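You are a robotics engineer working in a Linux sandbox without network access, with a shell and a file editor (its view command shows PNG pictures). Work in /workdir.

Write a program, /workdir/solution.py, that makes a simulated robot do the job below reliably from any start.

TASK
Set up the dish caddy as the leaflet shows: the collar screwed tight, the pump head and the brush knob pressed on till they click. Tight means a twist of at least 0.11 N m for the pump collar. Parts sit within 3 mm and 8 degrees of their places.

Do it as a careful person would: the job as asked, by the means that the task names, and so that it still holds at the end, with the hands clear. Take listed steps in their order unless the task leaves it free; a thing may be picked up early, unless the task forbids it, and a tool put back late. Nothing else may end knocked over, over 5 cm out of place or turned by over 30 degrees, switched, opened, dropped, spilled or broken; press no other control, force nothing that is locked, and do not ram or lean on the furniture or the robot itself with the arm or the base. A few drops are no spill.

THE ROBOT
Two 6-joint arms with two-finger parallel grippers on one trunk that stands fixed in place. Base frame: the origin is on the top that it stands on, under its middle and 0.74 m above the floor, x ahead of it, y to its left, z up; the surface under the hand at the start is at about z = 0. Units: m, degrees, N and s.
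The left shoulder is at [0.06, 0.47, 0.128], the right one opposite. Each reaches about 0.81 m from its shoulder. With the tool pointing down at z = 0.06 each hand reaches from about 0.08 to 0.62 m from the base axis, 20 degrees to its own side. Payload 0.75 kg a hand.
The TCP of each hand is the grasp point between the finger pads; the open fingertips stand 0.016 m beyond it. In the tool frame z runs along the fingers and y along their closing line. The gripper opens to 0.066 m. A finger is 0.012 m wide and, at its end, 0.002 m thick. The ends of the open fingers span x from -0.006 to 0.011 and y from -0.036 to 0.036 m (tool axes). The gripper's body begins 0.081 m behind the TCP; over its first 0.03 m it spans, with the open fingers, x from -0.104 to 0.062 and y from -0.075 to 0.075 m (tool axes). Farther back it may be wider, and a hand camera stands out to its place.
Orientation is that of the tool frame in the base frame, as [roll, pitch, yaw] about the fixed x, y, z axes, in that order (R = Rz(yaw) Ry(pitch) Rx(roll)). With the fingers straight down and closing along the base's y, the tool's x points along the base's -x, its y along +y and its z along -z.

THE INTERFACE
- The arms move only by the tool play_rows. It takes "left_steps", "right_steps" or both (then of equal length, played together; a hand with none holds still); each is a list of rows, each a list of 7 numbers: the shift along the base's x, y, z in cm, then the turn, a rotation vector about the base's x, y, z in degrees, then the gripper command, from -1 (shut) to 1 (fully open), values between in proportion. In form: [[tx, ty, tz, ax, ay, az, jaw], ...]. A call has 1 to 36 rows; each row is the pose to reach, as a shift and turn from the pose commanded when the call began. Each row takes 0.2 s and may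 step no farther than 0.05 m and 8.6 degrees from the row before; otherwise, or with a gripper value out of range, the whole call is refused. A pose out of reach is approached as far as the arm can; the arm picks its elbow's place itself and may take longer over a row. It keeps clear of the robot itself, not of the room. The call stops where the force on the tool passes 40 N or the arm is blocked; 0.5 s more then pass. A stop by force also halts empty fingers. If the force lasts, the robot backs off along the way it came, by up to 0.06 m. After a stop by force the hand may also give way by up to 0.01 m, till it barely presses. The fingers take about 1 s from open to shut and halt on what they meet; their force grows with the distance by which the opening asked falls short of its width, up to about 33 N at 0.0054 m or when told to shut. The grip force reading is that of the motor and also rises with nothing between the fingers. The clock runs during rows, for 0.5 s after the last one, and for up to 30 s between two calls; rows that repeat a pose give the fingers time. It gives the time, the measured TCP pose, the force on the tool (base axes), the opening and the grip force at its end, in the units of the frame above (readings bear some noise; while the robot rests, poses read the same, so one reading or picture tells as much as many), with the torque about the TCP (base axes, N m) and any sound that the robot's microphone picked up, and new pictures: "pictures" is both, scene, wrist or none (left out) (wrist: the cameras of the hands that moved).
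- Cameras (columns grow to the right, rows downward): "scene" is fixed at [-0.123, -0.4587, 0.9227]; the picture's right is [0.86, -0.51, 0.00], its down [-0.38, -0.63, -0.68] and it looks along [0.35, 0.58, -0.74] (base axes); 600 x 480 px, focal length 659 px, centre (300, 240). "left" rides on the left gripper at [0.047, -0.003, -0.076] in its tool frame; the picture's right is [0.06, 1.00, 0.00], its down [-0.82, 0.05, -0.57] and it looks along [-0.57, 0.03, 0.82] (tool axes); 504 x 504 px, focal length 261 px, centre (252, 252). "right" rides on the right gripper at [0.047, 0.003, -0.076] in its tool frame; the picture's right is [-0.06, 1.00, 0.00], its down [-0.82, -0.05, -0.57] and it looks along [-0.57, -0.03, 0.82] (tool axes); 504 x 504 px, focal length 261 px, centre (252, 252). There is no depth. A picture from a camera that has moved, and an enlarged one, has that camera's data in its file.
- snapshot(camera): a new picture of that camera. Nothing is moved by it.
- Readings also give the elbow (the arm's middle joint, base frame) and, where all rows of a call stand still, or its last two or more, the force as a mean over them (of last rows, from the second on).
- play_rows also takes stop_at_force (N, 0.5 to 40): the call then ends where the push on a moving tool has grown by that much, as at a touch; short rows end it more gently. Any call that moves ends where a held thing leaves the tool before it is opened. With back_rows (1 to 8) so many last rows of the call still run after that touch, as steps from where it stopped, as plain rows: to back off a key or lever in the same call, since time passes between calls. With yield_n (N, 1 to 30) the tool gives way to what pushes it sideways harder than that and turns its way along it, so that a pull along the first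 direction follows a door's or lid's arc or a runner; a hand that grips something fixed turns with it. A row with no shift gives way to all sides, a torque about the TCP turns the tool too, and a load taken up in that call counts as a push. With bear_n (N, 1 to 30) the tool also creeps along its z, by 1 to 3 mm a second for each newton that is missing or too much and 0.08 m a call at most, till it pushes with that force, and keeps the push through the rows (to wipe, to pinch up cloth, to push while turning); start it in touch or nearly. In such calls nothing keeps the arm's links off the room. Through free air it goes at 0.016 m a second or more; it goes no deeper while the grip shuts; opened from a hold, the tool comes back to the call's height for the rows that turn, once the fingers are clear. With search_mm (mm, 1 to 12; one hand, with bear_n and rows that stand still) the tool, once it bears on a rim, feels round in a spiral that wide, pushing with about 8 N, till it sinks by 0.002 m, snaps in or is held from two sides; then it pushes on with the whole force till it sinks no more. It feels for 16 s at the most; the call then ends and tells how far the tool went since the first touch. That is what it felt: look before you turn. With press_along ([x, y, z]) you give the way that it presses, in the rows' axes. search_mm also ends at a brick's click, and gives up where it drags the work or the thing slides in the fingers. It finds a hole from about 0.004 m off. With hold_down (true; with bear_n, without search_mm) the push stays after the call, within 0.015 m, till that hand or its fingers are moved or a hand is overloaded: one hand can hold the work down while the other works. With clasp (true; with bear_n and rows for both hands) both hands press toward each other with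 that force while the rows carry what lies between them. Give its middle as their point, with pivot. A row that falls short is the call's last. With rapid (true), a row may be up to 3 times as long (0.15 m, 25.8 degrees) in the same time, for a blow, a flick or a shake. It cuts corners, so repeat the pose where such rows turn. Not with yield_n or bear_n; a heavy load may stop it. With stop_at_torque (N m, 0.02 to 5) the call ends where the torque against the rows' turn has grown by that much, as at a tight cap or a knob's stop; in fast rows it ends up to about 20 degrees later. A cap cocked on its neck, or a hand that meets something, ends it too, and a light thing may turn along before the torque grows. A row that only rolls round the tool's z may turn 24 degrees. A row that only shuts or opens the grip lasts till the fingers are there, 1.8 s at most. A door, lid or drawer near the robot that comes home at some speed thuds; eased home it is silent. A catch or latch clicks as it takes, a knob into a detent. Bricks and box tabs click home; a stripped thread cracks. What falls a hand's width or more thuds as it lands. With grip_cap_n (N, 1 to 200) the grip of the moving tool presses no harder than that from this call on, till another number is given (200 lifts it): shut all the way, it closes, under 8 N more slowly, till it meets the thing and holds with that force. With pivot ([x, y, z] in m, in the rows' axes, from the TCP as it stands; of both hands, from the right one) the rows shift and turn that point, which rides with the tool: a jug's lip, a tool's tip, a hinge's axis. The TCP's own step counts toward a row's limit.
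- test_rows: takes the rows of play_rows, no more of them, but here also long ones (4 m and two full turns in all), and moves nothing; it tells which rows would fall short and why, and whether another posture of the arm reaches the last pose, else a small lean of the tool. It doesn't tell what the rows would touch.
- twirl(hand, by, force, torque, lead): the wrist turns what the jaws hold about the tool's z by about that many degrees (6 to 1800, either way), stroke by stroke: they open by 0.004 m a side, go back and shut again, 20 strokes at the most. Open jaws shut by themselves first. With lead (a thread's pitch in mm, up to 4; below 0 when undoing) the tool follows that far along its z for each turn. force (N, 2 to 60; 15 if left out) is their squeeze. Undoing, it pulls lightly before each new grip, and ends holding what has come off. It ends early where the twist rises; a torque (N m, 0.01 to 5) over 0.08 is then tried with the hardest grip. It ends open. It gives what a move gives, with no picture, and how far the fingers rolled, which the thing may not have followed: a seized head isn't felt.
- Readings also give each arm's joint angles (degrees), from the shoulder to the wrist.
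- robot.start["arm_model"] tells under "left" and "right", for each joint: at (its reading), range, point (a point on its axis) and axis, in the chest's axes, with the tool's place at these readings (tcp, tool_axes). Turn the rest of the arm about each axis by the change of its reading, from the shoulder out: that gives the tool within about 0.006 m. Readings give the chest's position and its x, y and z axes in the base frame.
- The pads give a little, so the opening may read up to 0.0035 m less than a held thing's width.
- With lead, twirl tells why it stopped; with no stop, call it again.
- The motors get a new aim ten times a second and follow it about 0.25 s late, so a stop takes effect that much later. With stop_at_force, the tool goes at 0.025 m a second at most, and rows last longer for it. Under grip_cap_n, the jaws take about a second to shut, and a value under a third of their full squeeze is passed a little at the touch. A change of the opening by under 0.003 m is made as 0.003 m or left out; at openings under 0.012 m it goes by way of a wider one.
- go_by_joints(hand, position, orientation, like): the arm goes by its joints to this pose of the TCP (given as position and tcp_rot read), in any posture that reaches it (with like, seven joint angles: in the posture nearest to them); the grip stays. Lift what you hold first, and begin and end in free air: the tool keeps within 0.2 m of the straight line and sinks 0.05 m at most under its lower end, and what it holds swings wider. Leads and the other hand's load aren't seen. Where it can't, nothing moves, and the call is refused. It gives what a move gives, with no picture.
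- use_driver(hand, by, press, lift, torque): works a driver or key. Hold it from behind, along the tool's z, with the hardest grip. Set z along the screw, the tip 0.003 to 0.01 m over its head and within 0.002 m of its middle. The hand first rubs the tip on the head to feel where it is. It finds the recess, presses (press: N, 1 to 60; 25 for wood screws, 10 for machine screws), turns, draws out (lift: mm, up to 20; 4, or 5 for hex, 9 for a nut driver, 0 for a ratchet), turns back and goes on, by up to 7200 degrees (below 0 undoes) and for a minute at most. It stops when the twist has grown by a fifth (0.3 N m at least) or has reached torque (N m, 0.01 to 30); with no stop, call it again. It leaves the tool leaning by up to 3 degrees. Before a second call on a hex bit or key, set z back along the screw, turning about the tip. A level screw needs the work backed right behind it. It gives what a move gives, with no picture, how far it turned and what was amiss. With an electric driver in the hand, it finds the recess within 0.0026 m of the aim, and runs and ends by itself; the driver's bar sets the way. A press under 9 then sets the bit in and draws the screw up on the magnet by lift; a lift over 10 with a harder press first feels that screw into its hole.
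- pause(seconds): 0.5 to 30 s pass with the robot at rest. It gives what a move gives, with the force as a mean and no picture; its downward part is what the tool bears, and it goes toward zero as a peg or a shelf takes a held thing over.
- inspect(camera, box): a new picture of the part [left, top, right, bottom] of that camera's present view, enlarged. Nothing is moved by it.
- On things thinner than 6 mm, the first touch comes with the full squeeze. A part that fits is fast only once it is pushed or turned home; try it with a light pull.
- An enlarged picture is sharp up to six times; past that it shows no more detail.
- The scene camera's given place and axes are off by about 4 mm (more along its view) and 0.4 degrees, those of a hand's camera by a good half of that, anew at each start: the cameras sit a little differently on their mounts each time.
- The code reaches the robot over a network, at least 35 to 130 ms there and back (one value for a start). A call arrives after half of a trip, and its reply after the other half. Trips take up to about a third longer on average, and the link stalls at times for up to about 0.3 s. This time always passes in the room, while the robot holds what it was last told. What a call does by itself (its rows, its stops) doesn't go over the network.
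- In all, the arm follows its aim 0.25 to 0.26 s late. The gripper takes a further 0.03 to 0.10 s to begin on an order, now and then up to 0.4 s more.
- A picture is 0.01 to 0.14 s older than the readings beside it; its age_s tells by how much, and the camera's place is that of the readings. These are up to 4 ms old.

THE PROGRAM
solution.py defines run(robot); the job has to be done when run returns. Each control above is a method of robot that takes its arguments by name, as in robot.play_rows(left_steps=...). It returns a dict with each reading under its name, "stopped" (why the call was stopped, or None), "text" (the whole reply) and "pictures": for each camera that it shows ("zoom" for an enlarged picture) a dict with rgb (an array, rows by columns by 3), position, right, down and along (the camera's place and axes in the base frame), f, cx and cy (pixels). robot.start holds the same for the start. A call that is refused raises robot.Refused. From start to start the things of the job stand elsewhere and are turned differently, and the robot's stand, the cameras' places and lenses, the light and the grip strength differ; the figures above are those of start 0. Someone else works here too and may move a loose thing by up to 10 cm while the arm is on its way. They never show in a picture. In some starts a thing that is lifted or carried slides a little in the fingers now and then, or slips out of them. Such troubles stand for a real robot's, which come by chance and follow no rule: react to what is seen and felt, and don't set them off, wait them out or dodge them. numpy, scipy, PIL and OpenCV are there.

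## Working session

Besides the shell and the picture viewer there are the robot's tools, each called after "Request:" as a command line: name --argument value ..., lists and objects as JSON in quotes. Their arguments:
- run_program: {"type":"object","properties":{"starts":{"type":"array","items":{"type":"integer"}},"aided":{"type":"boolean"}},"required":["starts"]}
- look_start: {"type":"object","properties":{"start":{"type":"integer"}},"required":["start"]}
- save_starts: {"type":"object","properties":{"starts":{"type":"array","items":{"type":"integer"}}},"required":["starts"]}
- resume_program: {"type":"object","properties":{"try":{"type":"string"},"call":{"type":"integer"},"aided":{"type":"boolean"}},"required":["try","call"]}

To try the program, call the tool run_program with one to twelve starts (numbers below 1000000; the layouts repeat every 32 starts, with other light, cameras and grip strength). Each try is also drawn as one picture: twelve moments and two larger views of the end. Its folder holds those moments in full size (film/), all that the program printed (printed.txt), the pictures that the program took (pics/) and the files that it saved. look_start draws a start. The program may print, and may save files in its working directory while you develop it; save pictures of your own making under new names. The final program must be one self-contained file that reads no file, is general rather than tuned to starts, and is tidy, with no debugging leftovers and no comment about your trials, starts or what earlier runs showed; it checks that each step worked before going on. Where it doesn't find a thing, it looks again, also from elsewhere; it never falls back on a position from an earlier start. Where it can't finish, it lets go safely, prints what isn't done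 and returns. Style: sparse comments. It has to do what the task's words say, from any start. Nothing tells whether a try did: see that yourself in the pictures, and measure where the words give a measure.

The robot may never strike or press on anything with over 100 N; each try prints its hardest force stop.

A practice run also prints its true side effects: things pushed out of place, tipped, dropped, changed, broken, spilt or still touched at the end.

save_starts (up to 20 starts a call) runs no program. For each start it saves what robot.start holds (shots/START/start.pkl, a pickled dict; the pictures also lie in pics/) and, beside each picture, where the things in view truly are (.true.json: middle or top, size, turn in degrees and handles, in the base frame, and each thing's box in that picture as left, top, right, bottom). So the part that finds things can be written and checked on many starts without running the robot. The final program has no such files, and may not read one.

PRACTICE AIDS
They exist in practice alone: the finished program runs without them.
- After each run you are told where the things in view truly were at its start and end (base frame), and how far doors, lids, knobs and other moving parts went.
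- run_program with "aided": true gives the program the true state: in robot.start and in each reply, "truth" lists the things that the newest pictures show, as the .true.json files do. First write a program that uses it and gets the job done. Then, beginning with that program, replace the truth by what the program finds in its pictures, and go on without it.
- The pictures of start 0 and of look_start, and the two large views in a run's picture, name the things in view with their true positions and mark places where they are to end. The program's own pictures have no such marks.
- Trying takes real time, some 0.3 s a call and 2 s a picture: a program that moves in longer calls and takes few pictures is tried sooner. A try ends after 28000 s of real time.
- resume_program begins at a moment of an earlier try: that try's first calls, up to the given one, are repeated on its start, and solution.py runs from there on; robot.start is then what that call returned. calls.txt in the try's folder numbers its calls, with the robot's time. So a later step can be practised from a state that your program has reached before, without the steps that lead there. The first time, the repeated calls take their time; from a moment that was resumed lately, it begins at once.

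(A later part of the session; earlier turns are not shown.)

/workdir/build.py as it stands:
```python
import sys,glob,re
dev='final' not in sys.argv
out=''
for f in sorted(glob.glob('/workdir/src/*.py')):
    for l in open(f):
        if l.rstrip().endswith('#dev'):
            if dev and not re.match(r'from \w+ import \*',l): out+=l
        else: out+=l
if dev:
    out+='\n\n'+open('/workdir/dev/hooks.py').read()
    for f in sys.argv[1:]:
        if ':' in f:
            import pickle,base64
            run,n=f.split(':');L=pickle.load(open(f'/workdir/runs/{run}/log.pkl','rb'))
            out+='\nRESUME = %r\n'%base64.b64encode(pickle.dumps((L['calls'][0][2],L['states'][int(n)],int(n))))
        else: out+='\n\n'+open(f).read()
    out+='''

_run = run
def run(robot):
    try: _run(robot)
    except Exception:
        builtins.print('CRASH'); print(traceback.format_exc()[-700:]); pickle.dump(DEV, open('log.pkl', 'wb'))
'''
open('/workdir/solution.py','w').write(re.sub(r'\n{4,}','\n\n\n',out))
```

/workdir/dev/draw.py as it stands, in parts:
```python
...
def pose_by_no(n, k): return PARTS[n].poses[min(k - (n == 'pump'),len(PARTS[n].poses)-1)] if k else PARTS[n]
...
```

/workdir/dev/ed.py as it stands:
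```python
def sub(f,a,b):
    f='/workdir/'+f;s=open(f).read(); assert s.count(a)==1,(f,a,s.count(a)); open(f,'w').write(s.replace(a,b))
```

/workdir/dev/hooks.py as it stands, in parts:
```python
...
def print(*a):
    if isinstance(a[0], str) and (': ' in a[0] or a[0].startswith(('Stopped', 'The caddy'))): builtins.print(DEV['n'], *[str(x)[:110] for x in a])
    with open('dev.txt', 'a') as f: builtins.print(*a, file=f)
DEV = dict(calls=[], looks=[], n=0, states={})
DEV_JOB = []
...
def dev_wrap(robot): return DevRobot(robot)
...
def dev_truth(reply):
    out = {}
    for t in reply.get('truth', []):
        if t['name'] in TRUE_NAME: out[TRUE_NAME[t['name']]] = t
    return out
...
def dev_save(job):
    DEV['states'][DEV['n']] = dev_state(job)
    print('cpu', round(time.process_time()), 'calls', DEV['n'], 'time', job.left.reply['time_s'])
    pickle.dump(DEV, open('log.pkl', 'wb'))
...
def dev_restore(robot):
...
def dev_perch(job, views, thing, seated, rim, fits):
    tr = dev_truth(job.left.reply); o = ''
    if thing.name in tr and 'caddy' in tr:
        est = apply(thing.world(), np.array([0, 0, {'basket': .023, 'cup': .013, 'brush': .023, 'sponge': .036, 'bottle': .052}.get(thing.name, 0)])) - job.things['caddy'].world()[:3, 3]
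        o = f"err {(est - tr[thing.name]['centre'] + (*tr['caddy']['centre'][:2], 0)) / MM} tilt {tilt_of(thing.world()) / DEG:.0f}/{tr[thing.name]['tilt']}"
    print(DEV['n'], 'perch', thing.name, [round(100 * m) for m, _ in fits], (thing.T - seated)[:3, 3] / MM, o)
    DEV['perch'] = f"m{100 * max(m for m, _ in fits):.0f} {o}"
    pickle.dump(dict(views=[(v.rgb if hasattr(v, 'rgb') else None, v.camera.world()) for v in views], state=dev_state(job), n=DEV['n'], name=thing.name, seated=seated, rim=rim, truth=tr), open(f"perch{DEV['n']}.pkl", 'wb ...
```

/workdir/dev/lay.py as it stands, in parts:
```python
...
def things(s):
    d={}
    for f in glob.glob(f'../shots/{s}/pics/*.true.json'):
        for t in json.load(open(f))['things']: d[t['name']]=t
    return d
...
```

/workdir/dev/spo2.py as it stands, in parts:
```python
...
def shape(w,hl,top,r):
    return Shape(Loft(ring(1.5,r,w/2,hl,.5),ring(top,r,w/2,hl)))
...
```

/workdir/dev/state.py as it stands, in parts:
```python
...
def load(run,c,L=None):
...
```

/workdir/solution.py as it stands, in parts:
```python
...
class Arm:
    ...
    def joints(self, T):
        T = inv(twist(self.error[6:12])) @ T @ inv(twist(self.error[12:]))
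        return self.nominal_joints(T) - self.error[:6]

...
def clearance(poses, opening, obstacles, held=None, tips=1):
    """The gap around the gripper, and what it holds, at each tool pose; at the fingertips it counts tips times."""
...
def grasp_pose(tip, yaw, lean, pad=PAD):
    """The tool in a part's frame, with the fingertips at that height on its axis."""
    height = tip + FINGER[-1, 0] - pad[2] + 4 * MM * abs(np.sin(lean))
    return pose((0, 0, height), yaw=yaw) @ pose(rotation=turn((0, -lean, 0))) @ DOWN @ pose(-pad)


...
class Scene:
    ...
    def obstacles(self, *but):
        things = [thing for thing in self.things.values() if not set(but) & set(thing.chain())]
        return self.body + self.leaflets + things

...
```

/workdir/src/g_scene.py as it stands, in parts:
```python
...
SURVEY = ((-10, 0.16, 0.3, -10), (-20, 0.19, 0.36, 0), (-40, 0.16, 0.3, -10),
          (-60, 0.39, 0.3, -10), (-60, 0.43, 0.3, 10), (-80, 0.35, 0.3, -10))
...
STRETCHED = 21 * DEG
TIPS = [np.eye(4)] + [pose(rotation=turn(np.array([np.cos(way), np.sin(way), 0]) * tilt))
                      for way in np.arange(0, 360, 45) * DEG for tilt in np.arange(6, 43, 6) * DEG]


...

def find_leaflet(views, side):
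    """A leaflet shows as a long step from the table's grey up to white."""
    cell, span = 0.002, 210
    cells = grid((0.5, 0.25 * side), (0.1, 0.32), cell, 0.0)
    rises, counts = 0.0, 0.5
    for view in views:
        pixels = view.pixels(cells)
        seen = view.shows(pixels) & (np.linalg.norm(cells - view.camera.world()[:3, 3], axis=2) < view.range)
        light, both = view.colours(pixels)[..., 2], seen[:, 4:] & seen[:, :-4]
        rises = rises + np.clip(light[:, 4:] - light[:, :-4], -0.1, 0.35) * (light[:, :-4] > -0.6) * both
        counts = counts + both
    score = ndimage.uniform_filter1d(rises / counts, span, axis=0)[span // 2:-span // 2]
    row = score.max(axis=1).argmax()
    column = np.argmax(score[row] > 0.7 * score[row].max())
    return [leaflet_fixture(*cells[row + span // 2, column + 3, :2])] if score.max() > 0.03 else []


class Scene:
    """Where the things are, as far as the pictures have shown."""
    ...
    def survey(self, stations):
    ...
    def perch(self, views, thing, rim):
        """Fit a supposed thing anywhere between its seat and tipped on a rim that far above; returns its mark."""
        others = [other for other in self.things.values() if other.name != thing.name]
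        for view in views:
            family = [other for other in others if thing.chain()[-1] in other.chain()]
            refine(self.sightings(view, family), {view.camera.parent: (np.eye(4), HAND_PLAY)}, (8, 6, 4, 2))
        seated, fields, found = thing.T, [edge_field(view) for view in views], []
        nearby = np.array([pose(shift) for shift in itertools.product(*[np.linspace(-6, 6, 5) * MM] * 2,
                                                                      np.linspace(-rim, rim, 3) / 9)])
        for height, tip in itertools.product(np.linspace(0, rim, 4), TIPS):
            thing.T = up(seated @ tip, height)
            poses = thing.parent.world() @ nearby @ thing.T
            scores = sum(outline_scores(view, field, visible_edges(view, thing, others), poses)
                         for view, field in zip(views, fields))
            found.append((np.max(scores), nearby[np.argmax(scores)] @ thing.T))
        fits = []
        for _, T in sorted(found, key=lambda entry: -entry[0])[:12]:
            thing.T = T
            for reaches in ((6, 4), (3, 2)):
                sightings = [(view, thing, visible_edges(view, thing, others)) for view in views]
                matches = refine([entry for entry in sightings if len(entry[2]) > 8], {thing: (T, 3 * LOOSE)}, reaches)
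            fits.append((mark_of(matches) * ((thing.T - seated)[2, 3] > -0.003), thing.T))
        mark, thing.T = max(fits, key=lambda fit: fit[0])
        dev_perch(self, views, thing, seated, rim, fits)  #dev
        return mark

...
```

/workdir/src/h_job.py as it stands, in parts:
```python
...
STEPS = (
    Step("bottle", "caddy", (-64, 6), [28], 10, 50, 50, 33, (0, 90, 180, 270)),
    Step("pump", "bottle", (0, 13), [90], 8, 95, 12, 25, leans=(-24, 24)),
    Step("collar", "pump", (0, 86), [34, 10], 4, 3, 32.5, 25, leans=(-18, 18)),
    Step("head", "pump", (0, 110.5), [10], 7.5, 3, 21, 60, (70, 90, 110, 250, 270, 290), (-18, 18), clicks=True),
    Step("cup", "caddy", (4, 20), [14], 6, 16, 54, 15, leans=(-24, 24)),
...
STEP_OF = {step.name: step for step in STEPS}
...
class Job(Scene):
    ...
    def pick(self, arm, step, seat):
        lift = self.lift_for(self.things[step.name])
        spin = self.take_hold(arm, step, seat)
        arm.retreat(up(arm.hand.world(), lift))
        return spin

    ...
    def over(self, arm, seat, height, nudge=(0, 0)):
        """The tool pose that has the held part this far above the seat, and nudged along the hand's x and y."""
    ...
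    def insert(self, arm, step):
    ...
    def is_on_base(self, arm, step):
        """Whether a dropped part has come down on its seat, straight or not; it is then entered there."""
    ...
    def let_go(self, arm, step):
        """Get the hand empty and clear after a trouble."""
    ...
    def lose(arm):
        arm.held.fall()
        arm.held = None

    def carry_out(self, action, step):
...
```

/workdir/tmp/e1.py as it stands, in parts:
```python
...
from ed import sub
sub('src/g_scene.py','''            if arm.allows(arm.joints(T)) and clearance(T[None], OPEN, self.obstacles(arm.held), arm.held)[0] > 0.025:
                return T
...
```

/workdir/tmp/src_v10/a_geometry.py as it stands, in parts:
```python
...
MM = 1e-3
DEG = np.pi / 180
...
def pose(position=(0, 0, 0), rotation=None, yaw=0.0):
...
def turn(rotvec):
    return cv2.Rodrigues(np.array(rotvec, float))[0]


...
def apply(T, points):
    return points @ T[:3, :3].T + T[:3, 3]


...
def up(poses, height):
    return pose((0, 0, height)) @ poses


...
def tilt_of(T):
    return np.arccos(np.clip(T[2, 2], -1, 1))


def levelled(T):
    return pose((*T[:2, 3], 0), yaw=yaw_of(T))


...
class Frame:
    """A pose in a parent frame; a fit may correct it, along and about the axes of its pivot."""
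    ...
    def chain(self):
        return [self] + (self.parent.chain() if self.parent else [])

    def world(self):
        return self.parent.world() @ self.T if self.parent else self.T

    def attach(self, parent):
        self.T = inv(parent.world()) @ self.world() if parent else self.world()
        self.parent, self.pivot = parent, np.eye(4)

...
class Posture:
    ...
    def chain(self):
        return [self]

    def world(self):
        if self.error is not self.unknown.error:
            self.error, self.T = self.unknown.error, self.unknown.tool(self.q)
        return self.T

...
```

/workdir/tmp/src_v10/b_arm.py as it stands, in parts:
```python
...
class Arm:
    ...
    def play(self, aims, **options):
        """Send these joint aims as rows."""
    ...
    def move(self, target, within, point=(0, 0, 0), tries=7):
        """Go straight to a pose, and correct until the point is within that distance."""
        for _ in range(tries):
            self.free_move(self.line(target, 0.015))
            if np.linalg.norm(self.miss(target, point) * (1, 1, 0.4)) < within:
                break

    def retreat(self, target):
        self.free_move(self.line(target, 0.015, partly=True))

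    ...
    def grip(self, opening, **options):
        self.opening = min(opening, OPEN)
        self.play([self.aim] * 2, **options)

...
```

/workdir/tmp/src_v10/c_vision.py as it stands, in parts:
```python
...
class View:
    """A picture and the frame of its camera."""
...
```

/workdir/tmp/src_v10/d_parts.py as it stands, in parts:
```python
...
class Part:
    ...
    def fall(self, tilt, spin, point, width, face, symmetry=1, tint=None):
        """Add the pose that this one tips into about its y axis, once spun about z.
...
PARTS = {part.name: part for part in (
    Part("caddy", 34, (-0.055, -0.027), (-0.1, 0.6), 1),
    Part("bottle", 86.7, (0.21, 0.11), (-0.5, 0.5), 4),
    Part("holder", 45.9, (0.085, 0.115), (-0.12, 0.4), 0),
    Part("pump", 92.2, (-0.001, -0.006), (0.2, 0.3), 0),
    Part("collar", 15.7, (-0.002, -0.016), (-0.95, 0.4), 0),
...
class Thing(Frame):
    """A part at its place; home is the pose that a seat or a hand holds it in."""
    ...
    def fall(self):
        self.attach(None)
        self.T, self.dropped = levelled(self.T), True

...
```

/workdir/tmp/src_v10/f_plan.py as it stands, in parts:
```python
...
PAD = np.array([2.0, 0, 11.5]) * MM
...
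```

```bash
cd /workdir && python3 - <<'EOF'
import sys; sys.path.insert(0,'dev')
from ed import sub
sub('dev/hooks.py','''(v.rgb if hasattr(v, 'rgb') else None, v.camera.world())''','''(v.rgb, v.f, v.centre, v.camera.T, v.camera.parent.world(), v.opening)''')
EOF
cat > dev/x_perch.py <<'EOF'
TRIALS = dict(bottle=1, cup=2, brush=2, basket=4, sponge=2)
def true_of(job, name):
    arm = job.left; arm.play([arm.aim], pictures='both')
    t = dev_truth(arm.reply).get(name)
    return t and f"t{t['tilt']}z{t['centre'][2] / MM:.0f}"
def spill(job, arm, step, rng):
    thing, seat = job.things[step.name], job.seat(step)
    job.pick(arm, step, seat)
    T = job.over(arm, seat, seat.gates[0] + rng.uniform(6, 24) * MM, rng.normal(0, 2.5, 2) * MM)
    T = T @ pose(PAD, turn((0, rng.uniform(-15, 15) * DEG, 0))) @ pose(-PAD)
    T = up(T, max(0, seat.world()[2, 3] + seat.gates[0] + .003 - apply(T @ thing.T, thing.shape.skin)[:, 2].min()))
    arm.move(T, within=MM)
    arm.grip(step.ajar + .006, grip_cap_n=200); job.lose(arm)
    arm.retreat(up(arm.hand.world(), .05))
def run(robot):
    robot = dev_wrap(robot); job = Job(robot); DEV_JOB.append(job)
    job.survey(SURVEY); arm = job.left
    rng = np.random.default_rng(int(abs(robot.start['left_position'][0]) * 1e4))
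    try:
        for step in STEPS:
            if step.name in ('pump', 'collar', 'head'): continue
            thing = job.things[step.name]
            if step.name in TRIALS:
                was = thing.T; thing.T = levelled(job.seat(step).world())
                got = job.is_on_base(arm, step); builtins.print(step.name, 'neg', DEV['perch'][:3], end=' | ')
                thing.attach(None); thing.T = was
            job.carry_out(job.do, step)
            for k in range(TRIALS.get(step.name, 0)):
                try: spill(job, arm, step, rng)
                except Trouble as e:
                    builtins.print('spill', e, end=' | '); job.let_go(arm, step)
                o = f"c{DEV['n']} {true_of(job, step.name)}"; DEV['perch'] = ''
                job.carry_out(job.do, step)
                builtins.print(o, DEV['perch'][:3], '>', true_of(job, step.name), end=' | ')
            job.done.append(step.name)
    except Trouble as e: builtins.print('Stopped', e)
    dev_save(job)
EOF
python3 build.py dev/x_perch.py && python3 -c "import solution" && echo ok
```

```text
ok
```

Request:
run_program --starts '[333,321,326]' --aided true

```text
start 333: the program ran to its end; ended at 1568 s after 397 calls; force stops 0; side effects: none; picture: runs/047_start333/film.png
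truly, at the start (base frame, m): stoneware caddy middle [0.301, 0.098, 0.017], turned 83.0 degrees; amber soap bottle middle [0.027, 0.302, 0.052], turned -110.0 degrees; soap pump middle [0.226, 0.325, 0.068], turned -71.0 degrees; drip cup middle [0.32, 0.28, 0.013], turned -19.0 degrees; pot brush middle [0.058, 0.119, 0.023], turned -112.0 degrees; sponge basket middle [0.1, -0.047, 0.023], turned -8.0 degrees; dry orange sponge middle [0.4, 0.208, 0.036], turned 164.0 degrees; pump collar middle [0.178, 0.181, 0.008], turned -126.0 degrees; pump head middle [0.219, 0.26, 0.009], turned -79.0 degrees; brush knob middle [0.282, -0.049, 0.014], turned -165.0 degrees; bean hopper middle [0.215, -0.165, 0.017], turned -90.0 degrees; burr shaft middle [0.365, -0.18, 0.052], turned -90.0 degrees; knurled grind nut middle [0.3, -0.17, 0.005], turned -90.0 degrees; wooden pump holder middle [0.226, 0.325, 0.023], turned -71.0 degrees; dish caddy leaflet middle [0.543, 0.155, 0.133], turned -88.0 degrees; mill case middle [0.315, -0.29, 0.037], turned -90.0 degrees
truly, at the end (base frame, m): stoneware caddy middle [0.301, 0.098, 0.017], turned 83.0 degrees; amber soap bottle middle [0.295, 0.055, 0.058], turned -7.0 degrees; soap pump middle [0.226, 0.325, 0.068], turned -71.0 degrees; drip cup middle [0.32, 0.28, 0.013], turned -19.0 degrees; pot brush middle [0.058, 0.119, 0.023], turned -112.0 degrees; sponge basket middle [0.1, -0.047, 0.023], turned -8.0 degrees; dry orange sponge middle [0.4, 0.208, 0.036], turned 164.0 degrees; pump collar middle [0.178, 0.181, 0.008], turned -126.0 degrees; pump head middle [0.219, 0.26, 0.009], turned -79.0 degrees; brush knob middle [0.282, -0.049, 0.014], turned -165.0 degrees; wooden pump holder middle [0.226, 0.325, 0.023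], turned -71.0 degrees; burr ring middle [0.355, -0.415, 0.012], turned -90.0 degrees; shaft bridge middle [0.275, -0.42, 0.008], turned -90.0 degrees; mill crank middle [0.205, -0.427, 0.019], turned -90.0 degrees; coarse strainer middle [0.25, 0.67, 0.019], turned -90.0 degrees; mill case middle [0.315, -0.29, 0.037], turned -90.0 degrees
bottle neg m32 | 126 bottle: the bottle isn't in sight
171 bottle: the bottle isn't in sight
216 bottle: the bottle isn't in sight
261 bottle: the bottle isn't in sight
306 bottle: the bottle isn't in sight
351 bottle: the bottle isn't in sight
396 bottle: the bottle isn't in sight
Stopped the bottle could not be fitted

start 321: the program ran to its end; ended at 1218 s after 523 calls; force stops 0; side effects: none; picture: runs/047_start321/film.png
truly, at the start (base frame, m): stoneware caddy middle [0.327, 0.169, 0.017], turned -90.0 degrees; amber soap bottle middle [0.33, 0.488, 0.052], turned 4.0 degrees; soap pump middle [0.394, 0.396, 0.068], turned -64.0 degrees; drip cup middle [0.262, 0.372, 0.013], turned -5.0 degrees; pot brush middle [0.45, 0.125, 0.023], turned 58.0 degrees; sponge basket middle [0.431, -0.003, 0.023], turned -85.0 degrees; dry orange sponge middle [0.323, 0.019, 0.036], turned 58.0 degrees; pump collar middle [0.464, 0.366, 0.008], turned -3.0 degrees; pump head middle [0.233, 0.247, 0.009], turned 89.0 degrees; brush knob middle [0.176, -0.011, 0.014], turned 74.0 degrees; burr ring middle [0.405, -0.365, 0.012], turned -90.0 degrees; shaft bridge middle [0.325, -0.37, 0.008], turned -90.0 degrees; mill case middle [0.365, -0.24, 0.037], turned -90.0 degrees; coffee mill leaflet middle [0.614, -0.24, 0.133], turned -90.0 degrees; wooden pump holder middle [0.394, 0.396, 0.023], turned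 -64.0 degrees; grounds drawer middle [0.245, -0.242, 0.018], turned 0.0 degrees
truly, at the end (base frame, m): stoneware caddy middle [0.327, 0.169, 0.017], turned -90.0 degrees; amber soap bottle middle [0.328, 0.233, 0.058], turned 0.0 degrees; soap pump middle [0.394, 0.396, 0.068], turned -64.0 degrees; drip cup middle [0.328, 0.164, 0.033], turned -67.0 degrees; pot brush middle [0.327, 0.165, 0.046], turned -128.0 degrees; sponge basket middle [0.326, 0.099, 0.043], turned 90.0 degrees; dry orange sponge middle [0.323, 0.019, 0.036], turned 58.0 degrees; pump collar middle [0.464, 0.366, 0.008], turned -3.0 degrees; pump head middle [0.233, 0.247, 0.009], turned 89.0 degrees; brush knob middle [0.327, 0.165, 0.073], turned -32.0 degrees; wooden pump holder middle [0.394, 0.396, 0.023], turned -64.0 degrees; mill crank middle [0.255, -0.377, 0.019], turned -90.0 degrees; dish caddy leaflet middle [0.614, 0.21, 0.133], turned -90.0 degrees; shaft bridge middle [0.325, -0.37, 0.008], turned -90.0 degrees; burr ring middle [0.405, -0.365, 0.012], turned -90.0 degrees; bean hopper middle [0.265, -0.115, 0.017], turned -90.0 degrees
bottle neg m29 | c72 t0z58 m77 > t0z58 | cup neg m0  | c154 t17z40 m88 > t0z33 | c202 t0z33 m89 > t0z33 | brush neg m36 | c283 t0z46 m76 > t0z46 | c333 t32z57 m81 > t0z46 | basket neg m32 | 474 basket: there is no way to grip it
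482 basket: there is no way to grip it
490 basket: there is no way to grip it
498 basket: there is no way to grip it
506 basket: there is no way to grip it
514 basket: there is no way to grip it
522 basket: there is no way to grip it
Stopped the basket could not be fitted

start 326: the program ran to its end; ended at 1570 s after 387 calls; force stops 0; side effects: none; picture: runs/047_start326/film.png
truly, at the start (base frame, m): stoneware caddy middle [0.344, 0.183, 0.017], turned 13.0 degrees; amber soap bottle middle [0.395, 0.358, 0.052], turned 58.0 degrees; soap pump middle [0.264, 0.359, 0.068], turned -98.0 degrees; drip cup middle [0.084, 0.235, 0.013], turned 69.0 degrees; pot brush middle [0.19, 0.185, 0.023], turned 117.0 degrees; sponge basket middle [0.317, 0.021, 0.023], turned -74.0 degrees; dry orange sponge middle [0.291, -0.093, 0.036], turned -179.0 degrees; pump collar middle [0.156, 0.058, 0.008], turned 179.0 degrees; pump head middle [0.412, 0.053, 0.009], turned 93.0 degrees; brush knob middle [0.09, 0.002, 0.014], turned 108.0 degrees; burr ring middle [0.355, -0.415, 0.012], turned -90.0 degrees; mill case middle [0.315, -0.29, 0.037], turned -90.0 degrees; coffee mill leaflet middle [0.564, -0.29, 0.133], turned -90.0 degrees; wooden pump holder middle [0.264, 0.359, 0.023], turned -98.0 degrees; dish caddy leaflet middle [0.564, 0.16, 0.133], turned -90.0 degrees; burr shaft middle [0.365, -0.18, 0.052], turned -90.0 degrees
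truly, at the end (base frame, m): stoneware caddy middle [0.344, 0.183, 0.017], turned 13.0 degrees; amber soap bottle middle [0.285, 0.15, 0.059], turned 13.0 degrees; soap pump middle [0.264, 0.359, 0.068], turned -98.0 degrees; drip cup middle [0.084, 0.235, 0.013], turned 69.0 degrees; pot brush middle [0.19, 0.185, 0.023], turned 117.0 degrees; sponge basket middle [0.317, 0.021, 0.023], turned -74.0 degrees; dry orange sponge middle [0.291, -0.093, 0.036], turned -179.0 degrees; pump collar middle [0.156, 0.058, 0.008], turned 179.0 degrees; pump head middle [0.412, 0.053, 0.009], turned 93.0 degrees; brush knob middle [0.09, 0.002, 0.014], turned 108.0 degrees; wooden pump holder middle [0.264, 0.359, 0.023], turned -98.0 degrees; burr ring middle [0.355, -0.415, 0.012], turned -90.0 degrees; shaft bridge middle [0.275, -0.42, 0.008], turned -90.0 degrees; mill crank middle [0.205, -0.427, 0.019], turned -90.0 degrees; mill case middle [0.315, -0.29, 0.037], turned -90.0 degrees; coarse strainer middle [0.25, 0.67, 0.019], turned -90.0 degrees
bottle neg m26 | 116 bottle: the bottle isn't in sight
161 bottle: the bottle isn't in sight
206 bottle: the bottle isn't in sight
251 bottle: the bottle isn't in sight
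296 bottle: the bottle isn't in sight
341 bottle: the bottle isn't in sight
386 bottle: the bottle isn't in sight
Stopped the bottle could not be fitted
```

```bash
cd /workdir; grep -E "perch|plan basket|rests at|sits\? basket|found basket|poses" runs/047_start321/dev.txt | cut -c1-170 | head -40; grep -E "perch" runs/047_start333/dev.txt runs/047_start326/dev.txt | cut -c1-200 | head -5; sed -n '/plan basket/,$p' runs/047_start321/dev.txt | head -24 | cut -c1-170
python3 - <<'EOF'
import pickle,glob,cv2,numpy as np
ims=[]
for run,k in (('047_start321',-1),('047_start333',1),('047_start326',1)):
    fs=sorted(glob.glob(f'runs/{run}/perch*.pkl'),key=lambda f:int(f.split('perch')[1][:-4])); print(fs)
    d=pickle.load(open(fs[k],'rb'))
    row=[cv2.resize(v[0][:330,60:444,::-1],None,fx=1.2,fy=1.2) for v in d['views']]
    while len(row)<3: row.append(np.zeros_like(row[0]))
    ims.append(np.hstack(row))
cv2.imwrite('tmp/m.png',np.vstack(ims))
EOF
```

```text
23 found basket 57 [435.7   0.1]
30 perch bottle [26, 23, 28, 0, 23, 27, 0, 29, 23, 28, 27, 22] [-0.2 -0.  11.5] err [  -3.1 -254.2   17.5] tilt 1/0
56 rests at -0.0 0.3
79 perch bottle [76, 76, 73, 76, 77, 76, 43, 41, 54, 46, 71, 34] [-1.2 -0.5 -0.9] err [-0.1 -0.3 -0.9] tilt 1/0
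101 rests at -0.1 0.3
112 perch cup [0, 0, 0, 0, 0, 0, 0, 0, 0, 0, 0, 0] [ 4.   0.1 -4.2] err [  65.2 -208.2   15.5] tilt 13/0
138 rests at 0.0 -0.1
162 perch cup [47, 88, 88, 88, 48, 88, 45, 45, 43, 88, 88, 87] [-2.1 -0.7  7.7] err [-0.4 -0.5  0.1] tilt 17/17
185 rests at 0.1 -0.3
210 perch cup [88, 89, 88, 87, 87, 89, 89, 52, 89, 53, 86, 89] [ 0.3 -0.6  0.3] err [-0.5 -0.3  0.3] tilt 0/0
231 rests at 0.0 -0.3
243 perch brush [27, 0, 36, 0, 34, 0, 0, 36, 26, 0, 35, 0] [ 5.1 -3.1  5.1] err [-122.7   39.3   27.5] tilt 13/0
264 rests at -0.3 -0.0
291 perch brush [65, 53, 64, 49, 76, 70, 45, 72, 47, 61, 74, 49] [-2.2 -1.9 -0.5] err [ 0.2 -0.3 -0.4] tilt 1/0
311 rests at -0.3 -0.1
340 perch brush [80, 80, 80, 80, 81, 80, 81, 81, 81, 81, 81, 78] [-5.8 -1.5 14.6] err [-0.4 -0.3 -0. ] tilt 32/32
365 rests at -0.2 -0.1
394 rests at 0.9 1.1
410 perch basket [0, 0, 0, 32, 32, 0, 31, 31, 29, 28, 29, 31] [-1.4 -7.  -2.3] err [-107.7  105.9    3.4] tilt 8/0
410 plan basket [  2.  90.  90. -12.]
443 rests at 10.3 8.9
447 sits? basket 90 90 0 [-0.2 -0.1  0.2  0.3 -0.3 -0.5]
447 plan basket [ 2.4 90.  90.  -6. ]
467 perch basket [41, 55, 52, 51, 52, 40, 33, 38, 38, 43, 34, 37] [ 1.5 -1.  12. ] err [ 0.4  6.5 -2.8] tilt 15/45
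467 plan basket [ inf  90.  90. -36.]
475 plan basket [ inf  90.  90. -36.]
483 plan basket [ inf  90.  90. -36.]
491 plan basket [ inf  90.  90. -36.]
499 plan basket [ inf  90.  90. -36.]
507 plan basket [ inf  90.  90. -36.]
515 plan basket [ inf  90.  90. -36.]
runs/047_start333/dev.txt:30 perch bottle [0, 0, 22, 21, 22, 23, 21, 32, 0, 18, 19, 23] [0.7 0.2 4.6] err [ 265.6 -267.5   10.6] tilt 1/0
runs/047_start333/dev.txt:89 perch bottle [0, 36, 36, 35, 36, 36, 0, 39, 28, 38, 32, 41] [-9.2 -0.7  6.3] err [ 0. -7.  1.] tilt 26/70
runs/047_start333/dev.txt:134 perch bottle [35, 0, 36, 38, 0, 40, 37, 34, 38, 34, 35, 41] [-4.8 -0.6 14.7] err [-0.4 -9.8 12.2] tilt 18/70
runs/047_start333/dev.txt:179 perch bottle [34, 0, 39, 34, 35, 35, 39, 31, 33, 34, 35, 38] [-2.1 -0.3 17.6] err [ -0.5 -10.3  16.1] tilt 14/70
runs/047_start333/dev.txt:224 perch bottle [0, 35, 36, 0, 35, 39, 34, 36, 31, 35, 39, 31] [-2.1 -0.4 18.6] err [ -0.5 -10.4  17.2] tilt 14/70
410 plan basket [  2.  90.  90. -12.]
412 look sponge:0.70 basket:0.90 [ 0.1  0.3  0.2  0.  -0.1 -0. ] 
426 gripped 37.4 13.2
427 look sponge:0.58 basket:0.81 [-0.1  0.   0.   0.   0.  -0. ] 
427 in hand [ 0.1 -0.5 -0.9  0.  -0.2  0.2]
431 look caddy:0.79 sponge:0.83 brush:0.84 cup:0.67 knob:0.79 basket:0.81 [-0.   0.1  0.9 -0.1  0.  -0. ] held err [ 0.1  0.8 -1.3] tilt 2.1/2
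431 slide 81 89 [ 0.  0. -0.  0.  0.  0.]
436 look caddy:0.87 sponge:0.72 brush:0.87 cup:0.67 knob:0.62 basket:0.81 [ 0.1  0.1 -0.4  0.2  0.1  0.1] held err [0.6 0.4 1.1] tilt 0.3/0
436 offer 32.0 [ 0.7 -0.7  2.1]
438 look caddy:0.69 sponge:0.74 brush:0.86 cup:0.67 knob:0.67 basket:0.82 [ 0.2  0.1 -1.   0.2  0.1  0.1] held err [-0.  -1.   1.7] tilt 0.1/0
438 offer 32.0 [ 0.1 -0.  -0.2]
439 down 27.0 [-0.4  0.4  0.2] [ 3.1 -2.9  3.6]
440 down 24.0 [ 0.  -0.6  1.5] [-4.   4.1  1.7]
441 down 14.0 [-0.2 -0.1  0.6] [ 2.6 -2.3  4.2]
442 down 10.0 [-0.4 -0.   0.3] [ 3.1 -3.   4.1]
443 look caddy:0.89 sponge:0.70 brush:0.81 cup:0.70 knob:0.75 basket:0.81 [ 0.1  0.  -0.2  0.   0.1  0. ] held err [ 0.3 -0.2  0.9] tilt 0.3/0
443 slide 81 89 [ 0.  0. -0.  0.  0.  0.]
443 rests at 10.3 8.9
445 opened 48.4 aside -0.8
447 look caddy:0.85 sponge:0.77 brush:0.85 cup:0.69 knob:0.77 bottle:0.60 basket:0.90 [ 0.  -0.1 -0.1  0.2  0.1  0. ] 
447 sits? basket 90 90 0 [-0.2 -0.1  0.2  0.3 -0.3 -0.5]
447 misfit basket 0 
447 plan basket [ 2.4 90.  90.  -6. ]
449 look caddy:0.86 sponge:0.87 brush:0.88 cup:0.65 knob:0.77 basket:0.90 [-0.1 -0.2  0.5 -0.2  0.  -0. ] 
['runs/047_start321/perch30.pkl', 'runs/047_start321/perch79.pkl', 'runs/047_start321/perch112.pkl', 'runs/047_start321/perch162.pkl', 'runs/047_start321/perch210.pkl', 'runs/047_start321/perch243.pkl', 'runs/047_start321/perch291.pkl', 'runs/047_start321/perch340.pkl', 'runs/047_start321/perch410.pkl', 'runs/047_start321/perch467.pkl']
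['runs/047_start333/perch30.pkl', 'runs/047_start333/perch89.pkl', 'runs/047_start333/perch134.pkl', 'runs/047_start333/perch179.pkl', 'runs/047_start333/perch224.pkl', 'runs/047_start333/perch269.pkl', 'runs/047_start333/perch314.pkl', 'runs/047_start333/perch359.pkl']
['runs/047_start326/perch30.pkl', 'runs/047_start326/perch79.pkl', 'runs/047_start326/perch124.pkl', 'runs/047_start326/perch169.pkl', 'runs/047_start326/perch214.pkl', 'runs/047_start326/perch259.pkl', 'runs/047_start326/perch304.pkl', 'runs/047_start326/perch349.pkl']
```

View /workdir/tmp/m.png

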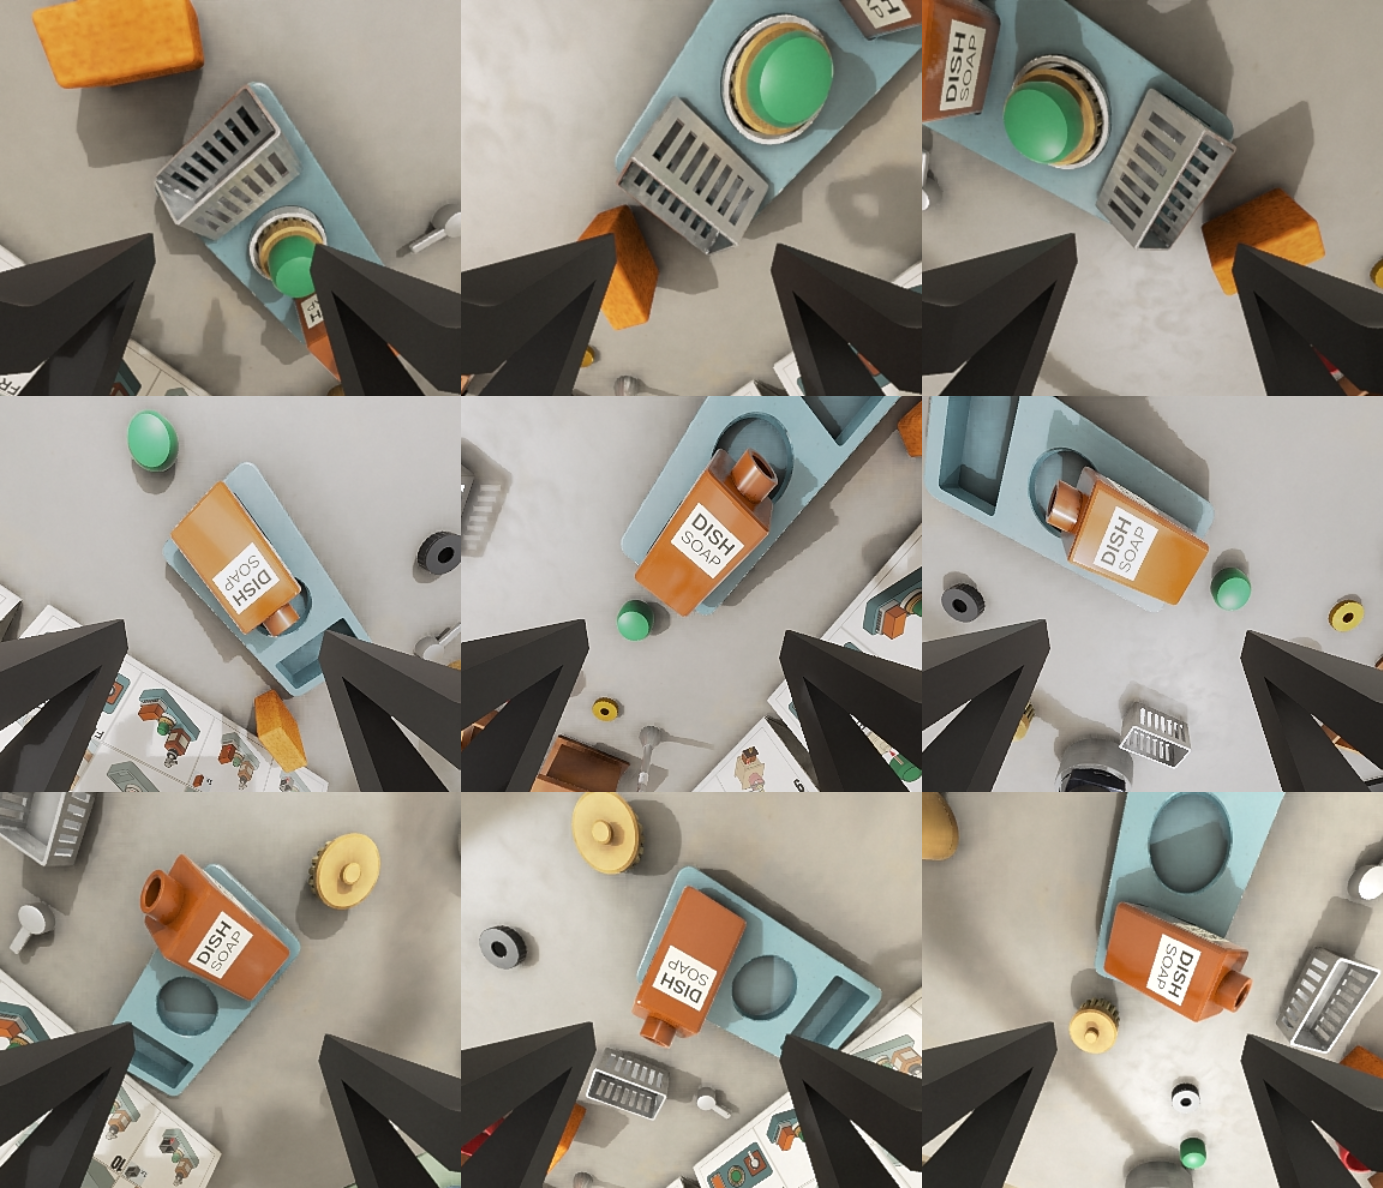

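```bash
cd /workdir && python3 - <<'EOF'
import sys; sys.path.insert(0,'dev')
from ed import sub
f='src/g_scene.py'
sub(f,'''TIPS = [np.eye(4)] + [pose(rotation=turn(np.array([np.cos(way), np.sin(way), 0]) * tilt))
                      for way in np.arange(0, 360, 45) * DEG for tilt in np.arange(6, 43, 6) * DEG]
''','')
sub(f,'''def find_leaflet(views, side):''','''def perches(shape, rim):
    """Poses of a part over its seat: straight, or tipped between two sides of the rim with a corner sunk in."""
    poses = [pose((0, 0, height)) for height in np.linspace(0, rim, 5)]
    for yaw, tilt in itertools.product(np.arange(0, 360, 30) * DEG, np.arange(6, 85, 6) * DEG):
        way = np.array([np.cos(yaw), np.sin(yaw), 0])
        half = (shape.skin @ way).max()
        corner = way * half * np.cos(2 * tilt) + (0, 0, max(rim - half * np.sin(2 * tilt), 0))
        poses.append(pose(corner, turn(np.cross((0, 0, tilt), way))) @ pose(-way * half))
    return poses


def find_leaflet(views, side):''')
sub(f,'''        """Fit a supposed thing anywhere between its seat and tipped on a rim that far above; returns its mark."""
''','''        """Fit a supposed thing to all the ways it may lie over its seat; returns its mark."""
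''')
sub(f,'''        for view in views:
            family = [other for other in others if thing.chain()[-1] in other.chain()]
''','''        family = [other for other in others if thing.chain()[-1] in other.chain()]
        for view in views:
''')
sub(f,'''        nearby = np.array([pose(shift) for shift in itertools.product(*[np.linspace(-6, 6, 5) * MM] * 2,
                                                                      np.linspace(-rim, rim, 3) / 9)])
        for height, tip in itertools.product(np.linspace(0, rim, 4), TIPS):
            thing.T = up(seated @ tip, height)
''','''        nearby = np.array([pose(shift) for shift in itertools.product(np.linspace(-5, 5, 5) * MM, repeat=3)])
        for T in perches(thing.shape, rim):
            thing.T = seated @ T
''')
EOF
cat > dev/t44.py <<'EOF'
import sys,time,builtins;sys.path.insert(0,'/workdir/dev')
from draw import *
import g_scene
def dp(job,views,thing,seated,rim,fits): job.fits=sorted([round(100*m) for m,_ in fits])[::-1]
g_scene.dev_perch=dp
for f in sys.argv[1:]:
    d=pickle.load(open(f,'rb'));st=d['state'];S=Scene.__new__(Scene)
    S.things={n:Thing(pose_by_no(n,st['parts'][n]),T) for n,(T,p) in st['things'].items()}
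    for n,(T,p) in st['things'].items(): S.things[n].parent=S.things.get(p)
    views=[View(dict(rgb=r,f=ff,cx=c[0]+.5,cy=c[1]+.5),Frame(m,Frame(np.eye(4),Frame(h))),o) for r,ff,c,m,h,o in d['views']]
    n=d['name'];t=Thing(PARTS[n],d['seated'],S.things[dict(brush='cup',sponge='basket').get(n,'caddy')])
    t0=time.time();m=S.perch(views,t,d['rim']);tr=d['truth']
    est=apply(t.world(),np.array([0,0,{'basket':.023,'cup':.013,'brush':.023,'sponge':.036,'bottle':.052}[n]]))-S.things['caddy'].world()[:3,3]
    print(f[5:],n,S.fits[:6],np.round((est-tr[n]['centre']+(*tr['caddy']['centre'][:2],0))/MM),f"{tilt_of(t.world())/DEG:.0f}/{tr[n]['tilt']}",f'{time.time()-t0:.1f}s')
EOF
python3 dev/t44.py runs/047_start321/perch*.pkl runs/047_start333/perch{30,89,134}.pkl runs/047_start326/perch{30,79,124}.pkl
```

```text
047_start321/perch112.pkl cup [31, 31, 31, 30, 30, 29] [  65. -208.   19.] 16/0 4.4s
047_start321/perch162.pkl cup [88, 88, 88, 88, 87, 87] [-0. -0.  0.] 17/17 4.5s
047_start321/perch210.pkl cup [90, 90, 89, 89, 87, 85] [-1. -0.  0.] 0/0 4.7s
047_start321/perch243.pkl brush [46, 45, 38, 37, 37, 35] [-124.   41.   24.] 5/0 4.0s
047_start321/perch291.pkl brush [69, 68, 61, 50, 47, 47] [-0. -0. -1.] 1/0 3.9s
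047_start321/perch30.pkl bottle [30, 28, 28, 27, 27, 26] [  -3. -254.   18.] 1/0 4.2s
047_start321/perch340.pkl brush [81, 81, 81, 81, 80, 80] [-0. -0. -0.] 32/32 3.6s
047_start321/perch410.pkl basket [48, 47, 40, 39, 31, 31] [-104.  100.   18.] 75/0 5.2s
047_start321/perch467.pkl basket [69, 66, 52, 51, 49, 47] [0. 0. 1.] 46/45 5.5s
047_start321/perch79.pkl bottle [75, 75, 75, 45, 41, 39] [-0. -1. -1.] 0/0 4.1s
047_start333/perch30.pkl bottle [33, 29, 28, 24, 24, 24] [ 266. -267.    8.] 1/0 4.0s
047_start333/perch89.pkl bottle [70, 69, 68, 65, 54, 38] [ 1. -0.  1.] 71/70 4.0s
047_start333/perch134.pkl bottle [69, 69, 69, 62, 52, 40] [ 1. -0.  1.] 71/70 4.2s
047_start326/perch30.pkl bottle [26, 26, 26, 25, 25, 24] [ -84. -183.   -2.] 75/0 3.7s
047_start326/perch79.pkl bottle [68, 67, 66, 62, 44, 40] [1. 0. 1.] 56/57 3.8s
047_start326/perch124.pkl bottle [68, 68, 63, 63, 46, 41] [1. 0. 1.] 56/57 4.1s
```

```bash
cd /workdir && cat > dev/x_perch2.py <<'EOF'
ATTEMPTS = 3
def true_of(job, name):
    arm = job.left; arm.play([arm.aim], pictures='both')
    t = dev_truth(arm.reply).get(name)
    return t and f"t{t['tilt']}z{t['centre'][2] / MM:.0f}"
def spill(job, arm, step, rng):
    thing, seat = job.things[step.name], job.seat(step)
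    job.pick(arm, step, seat)
    T = job.over(arm, seat, seat.gates[0] + rng.uniform(6, 20) * MM, rng.normal(0, 1.2, 2) * MM)
    T = T @ pose(PAD, turn((0, rng.uniform(-15, 15) * DEG, 0))) @ pose(-PAD)
    T = up(T, max(0, seat.world()[2, 3] + seat.gates[0] + .003 - apply(T @ thing.T, thing.shape.skin)[:, 2].min()))
    arm.move(T, within=MM)
    arm.grip(step.ajar + .006, grip_cap_n=200); job.lose(arm)
    arm.retreat(up(arm.hand.world(), .05))
def trials(job, todo):
    arm = job.left; rng = np.random.default_rng(DEV['n'])
    try:
        for name, count in todo:
            step = STEP_OF[name]; DEV['perch'] = ''
            job.carry_out(job.do, step)
            builtins.print(name, DEV['perch'][:3], true_of(job, name), end=' | ')
            for k in range(count):
                try: spill(job, arm, step, rng)
                except Trouble as e:
                    builtins.print('spill', e, end=' | '); job.let_go(arm, step)
                builtins.print(f"c{DEV['n']} {true_of(job, name)}", end=' '); DEV['perch'] = ''
                job.carry_out(job.do, step)
                builtins.print(DEV['perch'][:3], '>', true_of(job, name), end=' | ')
            job.done.append(name)
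    except Trouble as e: builtins.print('Stopped', e)
    dev_save(job)
EOF
cat > dev/x.py <<'EOF'
def run(robot):
    job = dev_restore(robot); job.things['basket'].fall()
    trials(job, [('basket', 4), ('sponge', 3)])
EOF
python3 build.py 047_start321:467 dev/x_perch2.py dev/x.py && python3 -c "import solution" && echo ok
```

```text
ok
```

Request:
resume_program --try "047_start321" --call 467 --aided true

```text
start 321: the program ran to its end; ended at 1120 s after 32 calls; force stops 0; side effects: none; picture: runs/048_start321/film.png
truly, at the start (base frame, m): stoneware caddy middle [0.327, 0.169, 0.017], turned -90.0 degrees; amber soap bottle middle [0.33, 0.488, 0.052], turned 4.0 degrees; soap pump middle [0.394, 0.396, 0.068], turned -64.0 degrees; drip cup middle [0.262, 0.372, 0.013], turned -5.0 degrees; pot brush middle [0.45, 0.125, 0.023], turned 58.0 degrees; sponge basket middle [0.431, -0.003, 0.023], turned -85.0 degrees; dry orange sponge middle [0.323, 0.019, 0.036], turned 58.0 degrees; pump collar middle [0.464, 0.366, 0.008], turned -3.0 degrees; pump head middle [0.233, 0.247, 0.009], turned 89.0 degrees; brush knob middle [0.176, -0.011, 0.014], turned 74.0 degrees; burr ring middle [0.405, -0.365, 0.012], turned -90.0 degrees; shaft bridge middle [0.325, -0.37, 0.008], turned -90.0 degrees; mill case middle [0.365, -0.24, 0.037], turned -90.0 degrees; coffee mill leaflet middle [0.614, -0.24, 0.133], turned -90.0 degrees; wooden pump holder middle [0.394, 0.396, 0.023], turned -64.0 degrees; grounds drawer middle [0.245, -0.242, 0.018], turned 0.0 degrees
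truly, at the end (base frame, m): stoneware caddy middle [0.327, 0.169, 0.017], turned -90.0 degrees; amber soap bottle middle [0.328, 0.233, 0.058], turned 0.0 degrees; soap pump middle [0.394, 0.396, 0.068], turned -64.0 degrees; drip cup middle [0.328, 0.164, 0.033], turned -67.0 degrees; pot brush middle [0.327, 0.165, 0.046], turned -128.0 degrees; sponge basket middle [0.326, 0.099, 0.043], turned 90.0 degrees; dry orange sponge middle [0.323, 0.019, 0.036], turned 58.0 degrees; pump collar middle [0.464, 0.366, 0.008], turned -3.0 degrees; pump head middle [0.233, 0.247, 0.009], turned 89.0 degrees; brush knob middle [0.327, 0.165, 0.073], turned -32.0 degrees; mill crank middle [0.255, -0.377, 0.019], turned -90.0 degrees; shaft bridge middle [0.325, -0.37, 0.008], turned -90.0 degrees; wooden pump holder middle [0.394, 0.396, 0.023], turned -64.0 degrees; burr ring middle [0.405, -0.365, 0.012], turned -90.0 degrees; dish caddy leaflet middle [0.614, 0.21, 0.133], turned -90.0 degrees; mill case middle [0.365, -0.24, 0.037], turned -90.0 degrees
482 basket: there is no way to grip it
490 basket: there is no way to grip it
498 basket: there is no way to grip it
Stopped the basket could not be fitted
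```

```bash
cd /workdir && cat > dev/t45.py <<'EOF'
import sys,builtins,pickle;sys.path.insert(0,'/workdir')
import solution as s
from solution import *
L=pickle.load(open(f'/workdir/runs/{sys.argv[1]}/log.pkl','rb'));n=int(sys.argv[2]);name=sys.argv[3]
import base64
L0=pickle.load(open(f'/workdir/runs/{sys.argv[4] if len(sys.argv)>4 else sys.argv[1]}/log.pkl','rb'))
s.RESUME=base64.b64encode(pickle.dumps((L0['calls'][0][2],L['states'][n],n)))
class R: start=L0['calls'][0][2]; Refused=Exception
job=s.dev_restore(R);arm=job.left;t=job.things[name];step=STEP_OF[name]
builtins.print(t.world().round(3))
ob=job.obstacles(t)
for tip in (step.tip+step.drop,step.tip+step.drop+.004,step.tip+step.drop+.007):
  for yaw in step.yaws:
    G=np.array([t.world()@grasp_pose(tip,yaw,l) for l in step.leans]);q=arm.joints(G)
    builtins.print(round(tip/MM),round(yaw/DEG),'room',(np.minimum(q-arm.LOW,arm.HIGH-q).min(axis=1)/DEG).round(),'gap',(clearance(G,step.narrow,ob)/MM).round())
builtins.print([(getattr(o,'name','fix'),round(clearance(G[6:7],step.narrow,[o])[0]/MM)) for o in ob])
EOF
grep -E "perch|plan" runs/048_start321/dev.txt | head -3 | cut -c1-160; python3 dev/t45.py 048_start321 474 basket 047_start321
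```

```text
475 perch basket [70, 67, 45, 48, 54, 43, 41, 35, 54, 40, 41, 64] [-14.6  -0.7  21.3] err [0.4 0.1 0.3] tilt 46/45
475 plan basket [ inf  90.  90. -36.]
483 plan basket [ inf  90.  90. -36.]
[[ 0.   1.   0.   0.3]
 [-1.   0.   0.   0.1]
 [ 0.   0.   1.   0. ]
 [ 0.   0.   0.   1. ]]
32 90 room [21. 26. 29. 33. 36. 39. 41. 43. 45. 43. 40. 39. 35.] gap [-2. -2. -2. -2. -2. -2. -2. -2. -3. -3. -3. -3. -3.]
32 270 room [35. 38. 40. 42. 45. 44. 41. 37. 34. 32. 30. 27. 21.] gap [-2. -2. -2. -2. -2. -2. -2. -2. -3. -3. -3. -3. -3.]
36 90 room [20. 26. 30. 33. 36. 39. 41. 44. 45. 43. 41. 39. 35.] gap [2. 2. 2. 2. 2. 2. 2. 2. 1. 1. 1. 1. 1.]
36 270 room [35. 39. 40. 43. 46. 44. 41. 37. 34. 32. 30. 26. 21.] gap [2. 2. 2. 2. 2. 2. 2. 2. 1. 1. 1. 1. 1.]
39 90 room [20. 25. 30. 33. 36. 39. 42. 44. 46. 44. 41. 40. 36.] gap [5. 5. 5. 5. 5. 5. 5. 5. 4. 4. 4. 4. 4.]
39 270 room [35. 39. 41. 43. 46. 44. 41. 37. 34. 32. 30. 26. 20.] gap [5. 5. 5. 5. 5. 5. 5. 5. 4. 4. 4. 4. 4.]
[('fix', 128), ('fix', 128), ('fix', 128), ('fix', 128), ('fix', 128), ('caddy', 5), ('sponge', 15), ('brush', 10), ('cup', 10), ('holder', 128), ('pump', 128), ('head', 128), ('collar', 128), ('knob', 7), ('bottle', 48)]
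```

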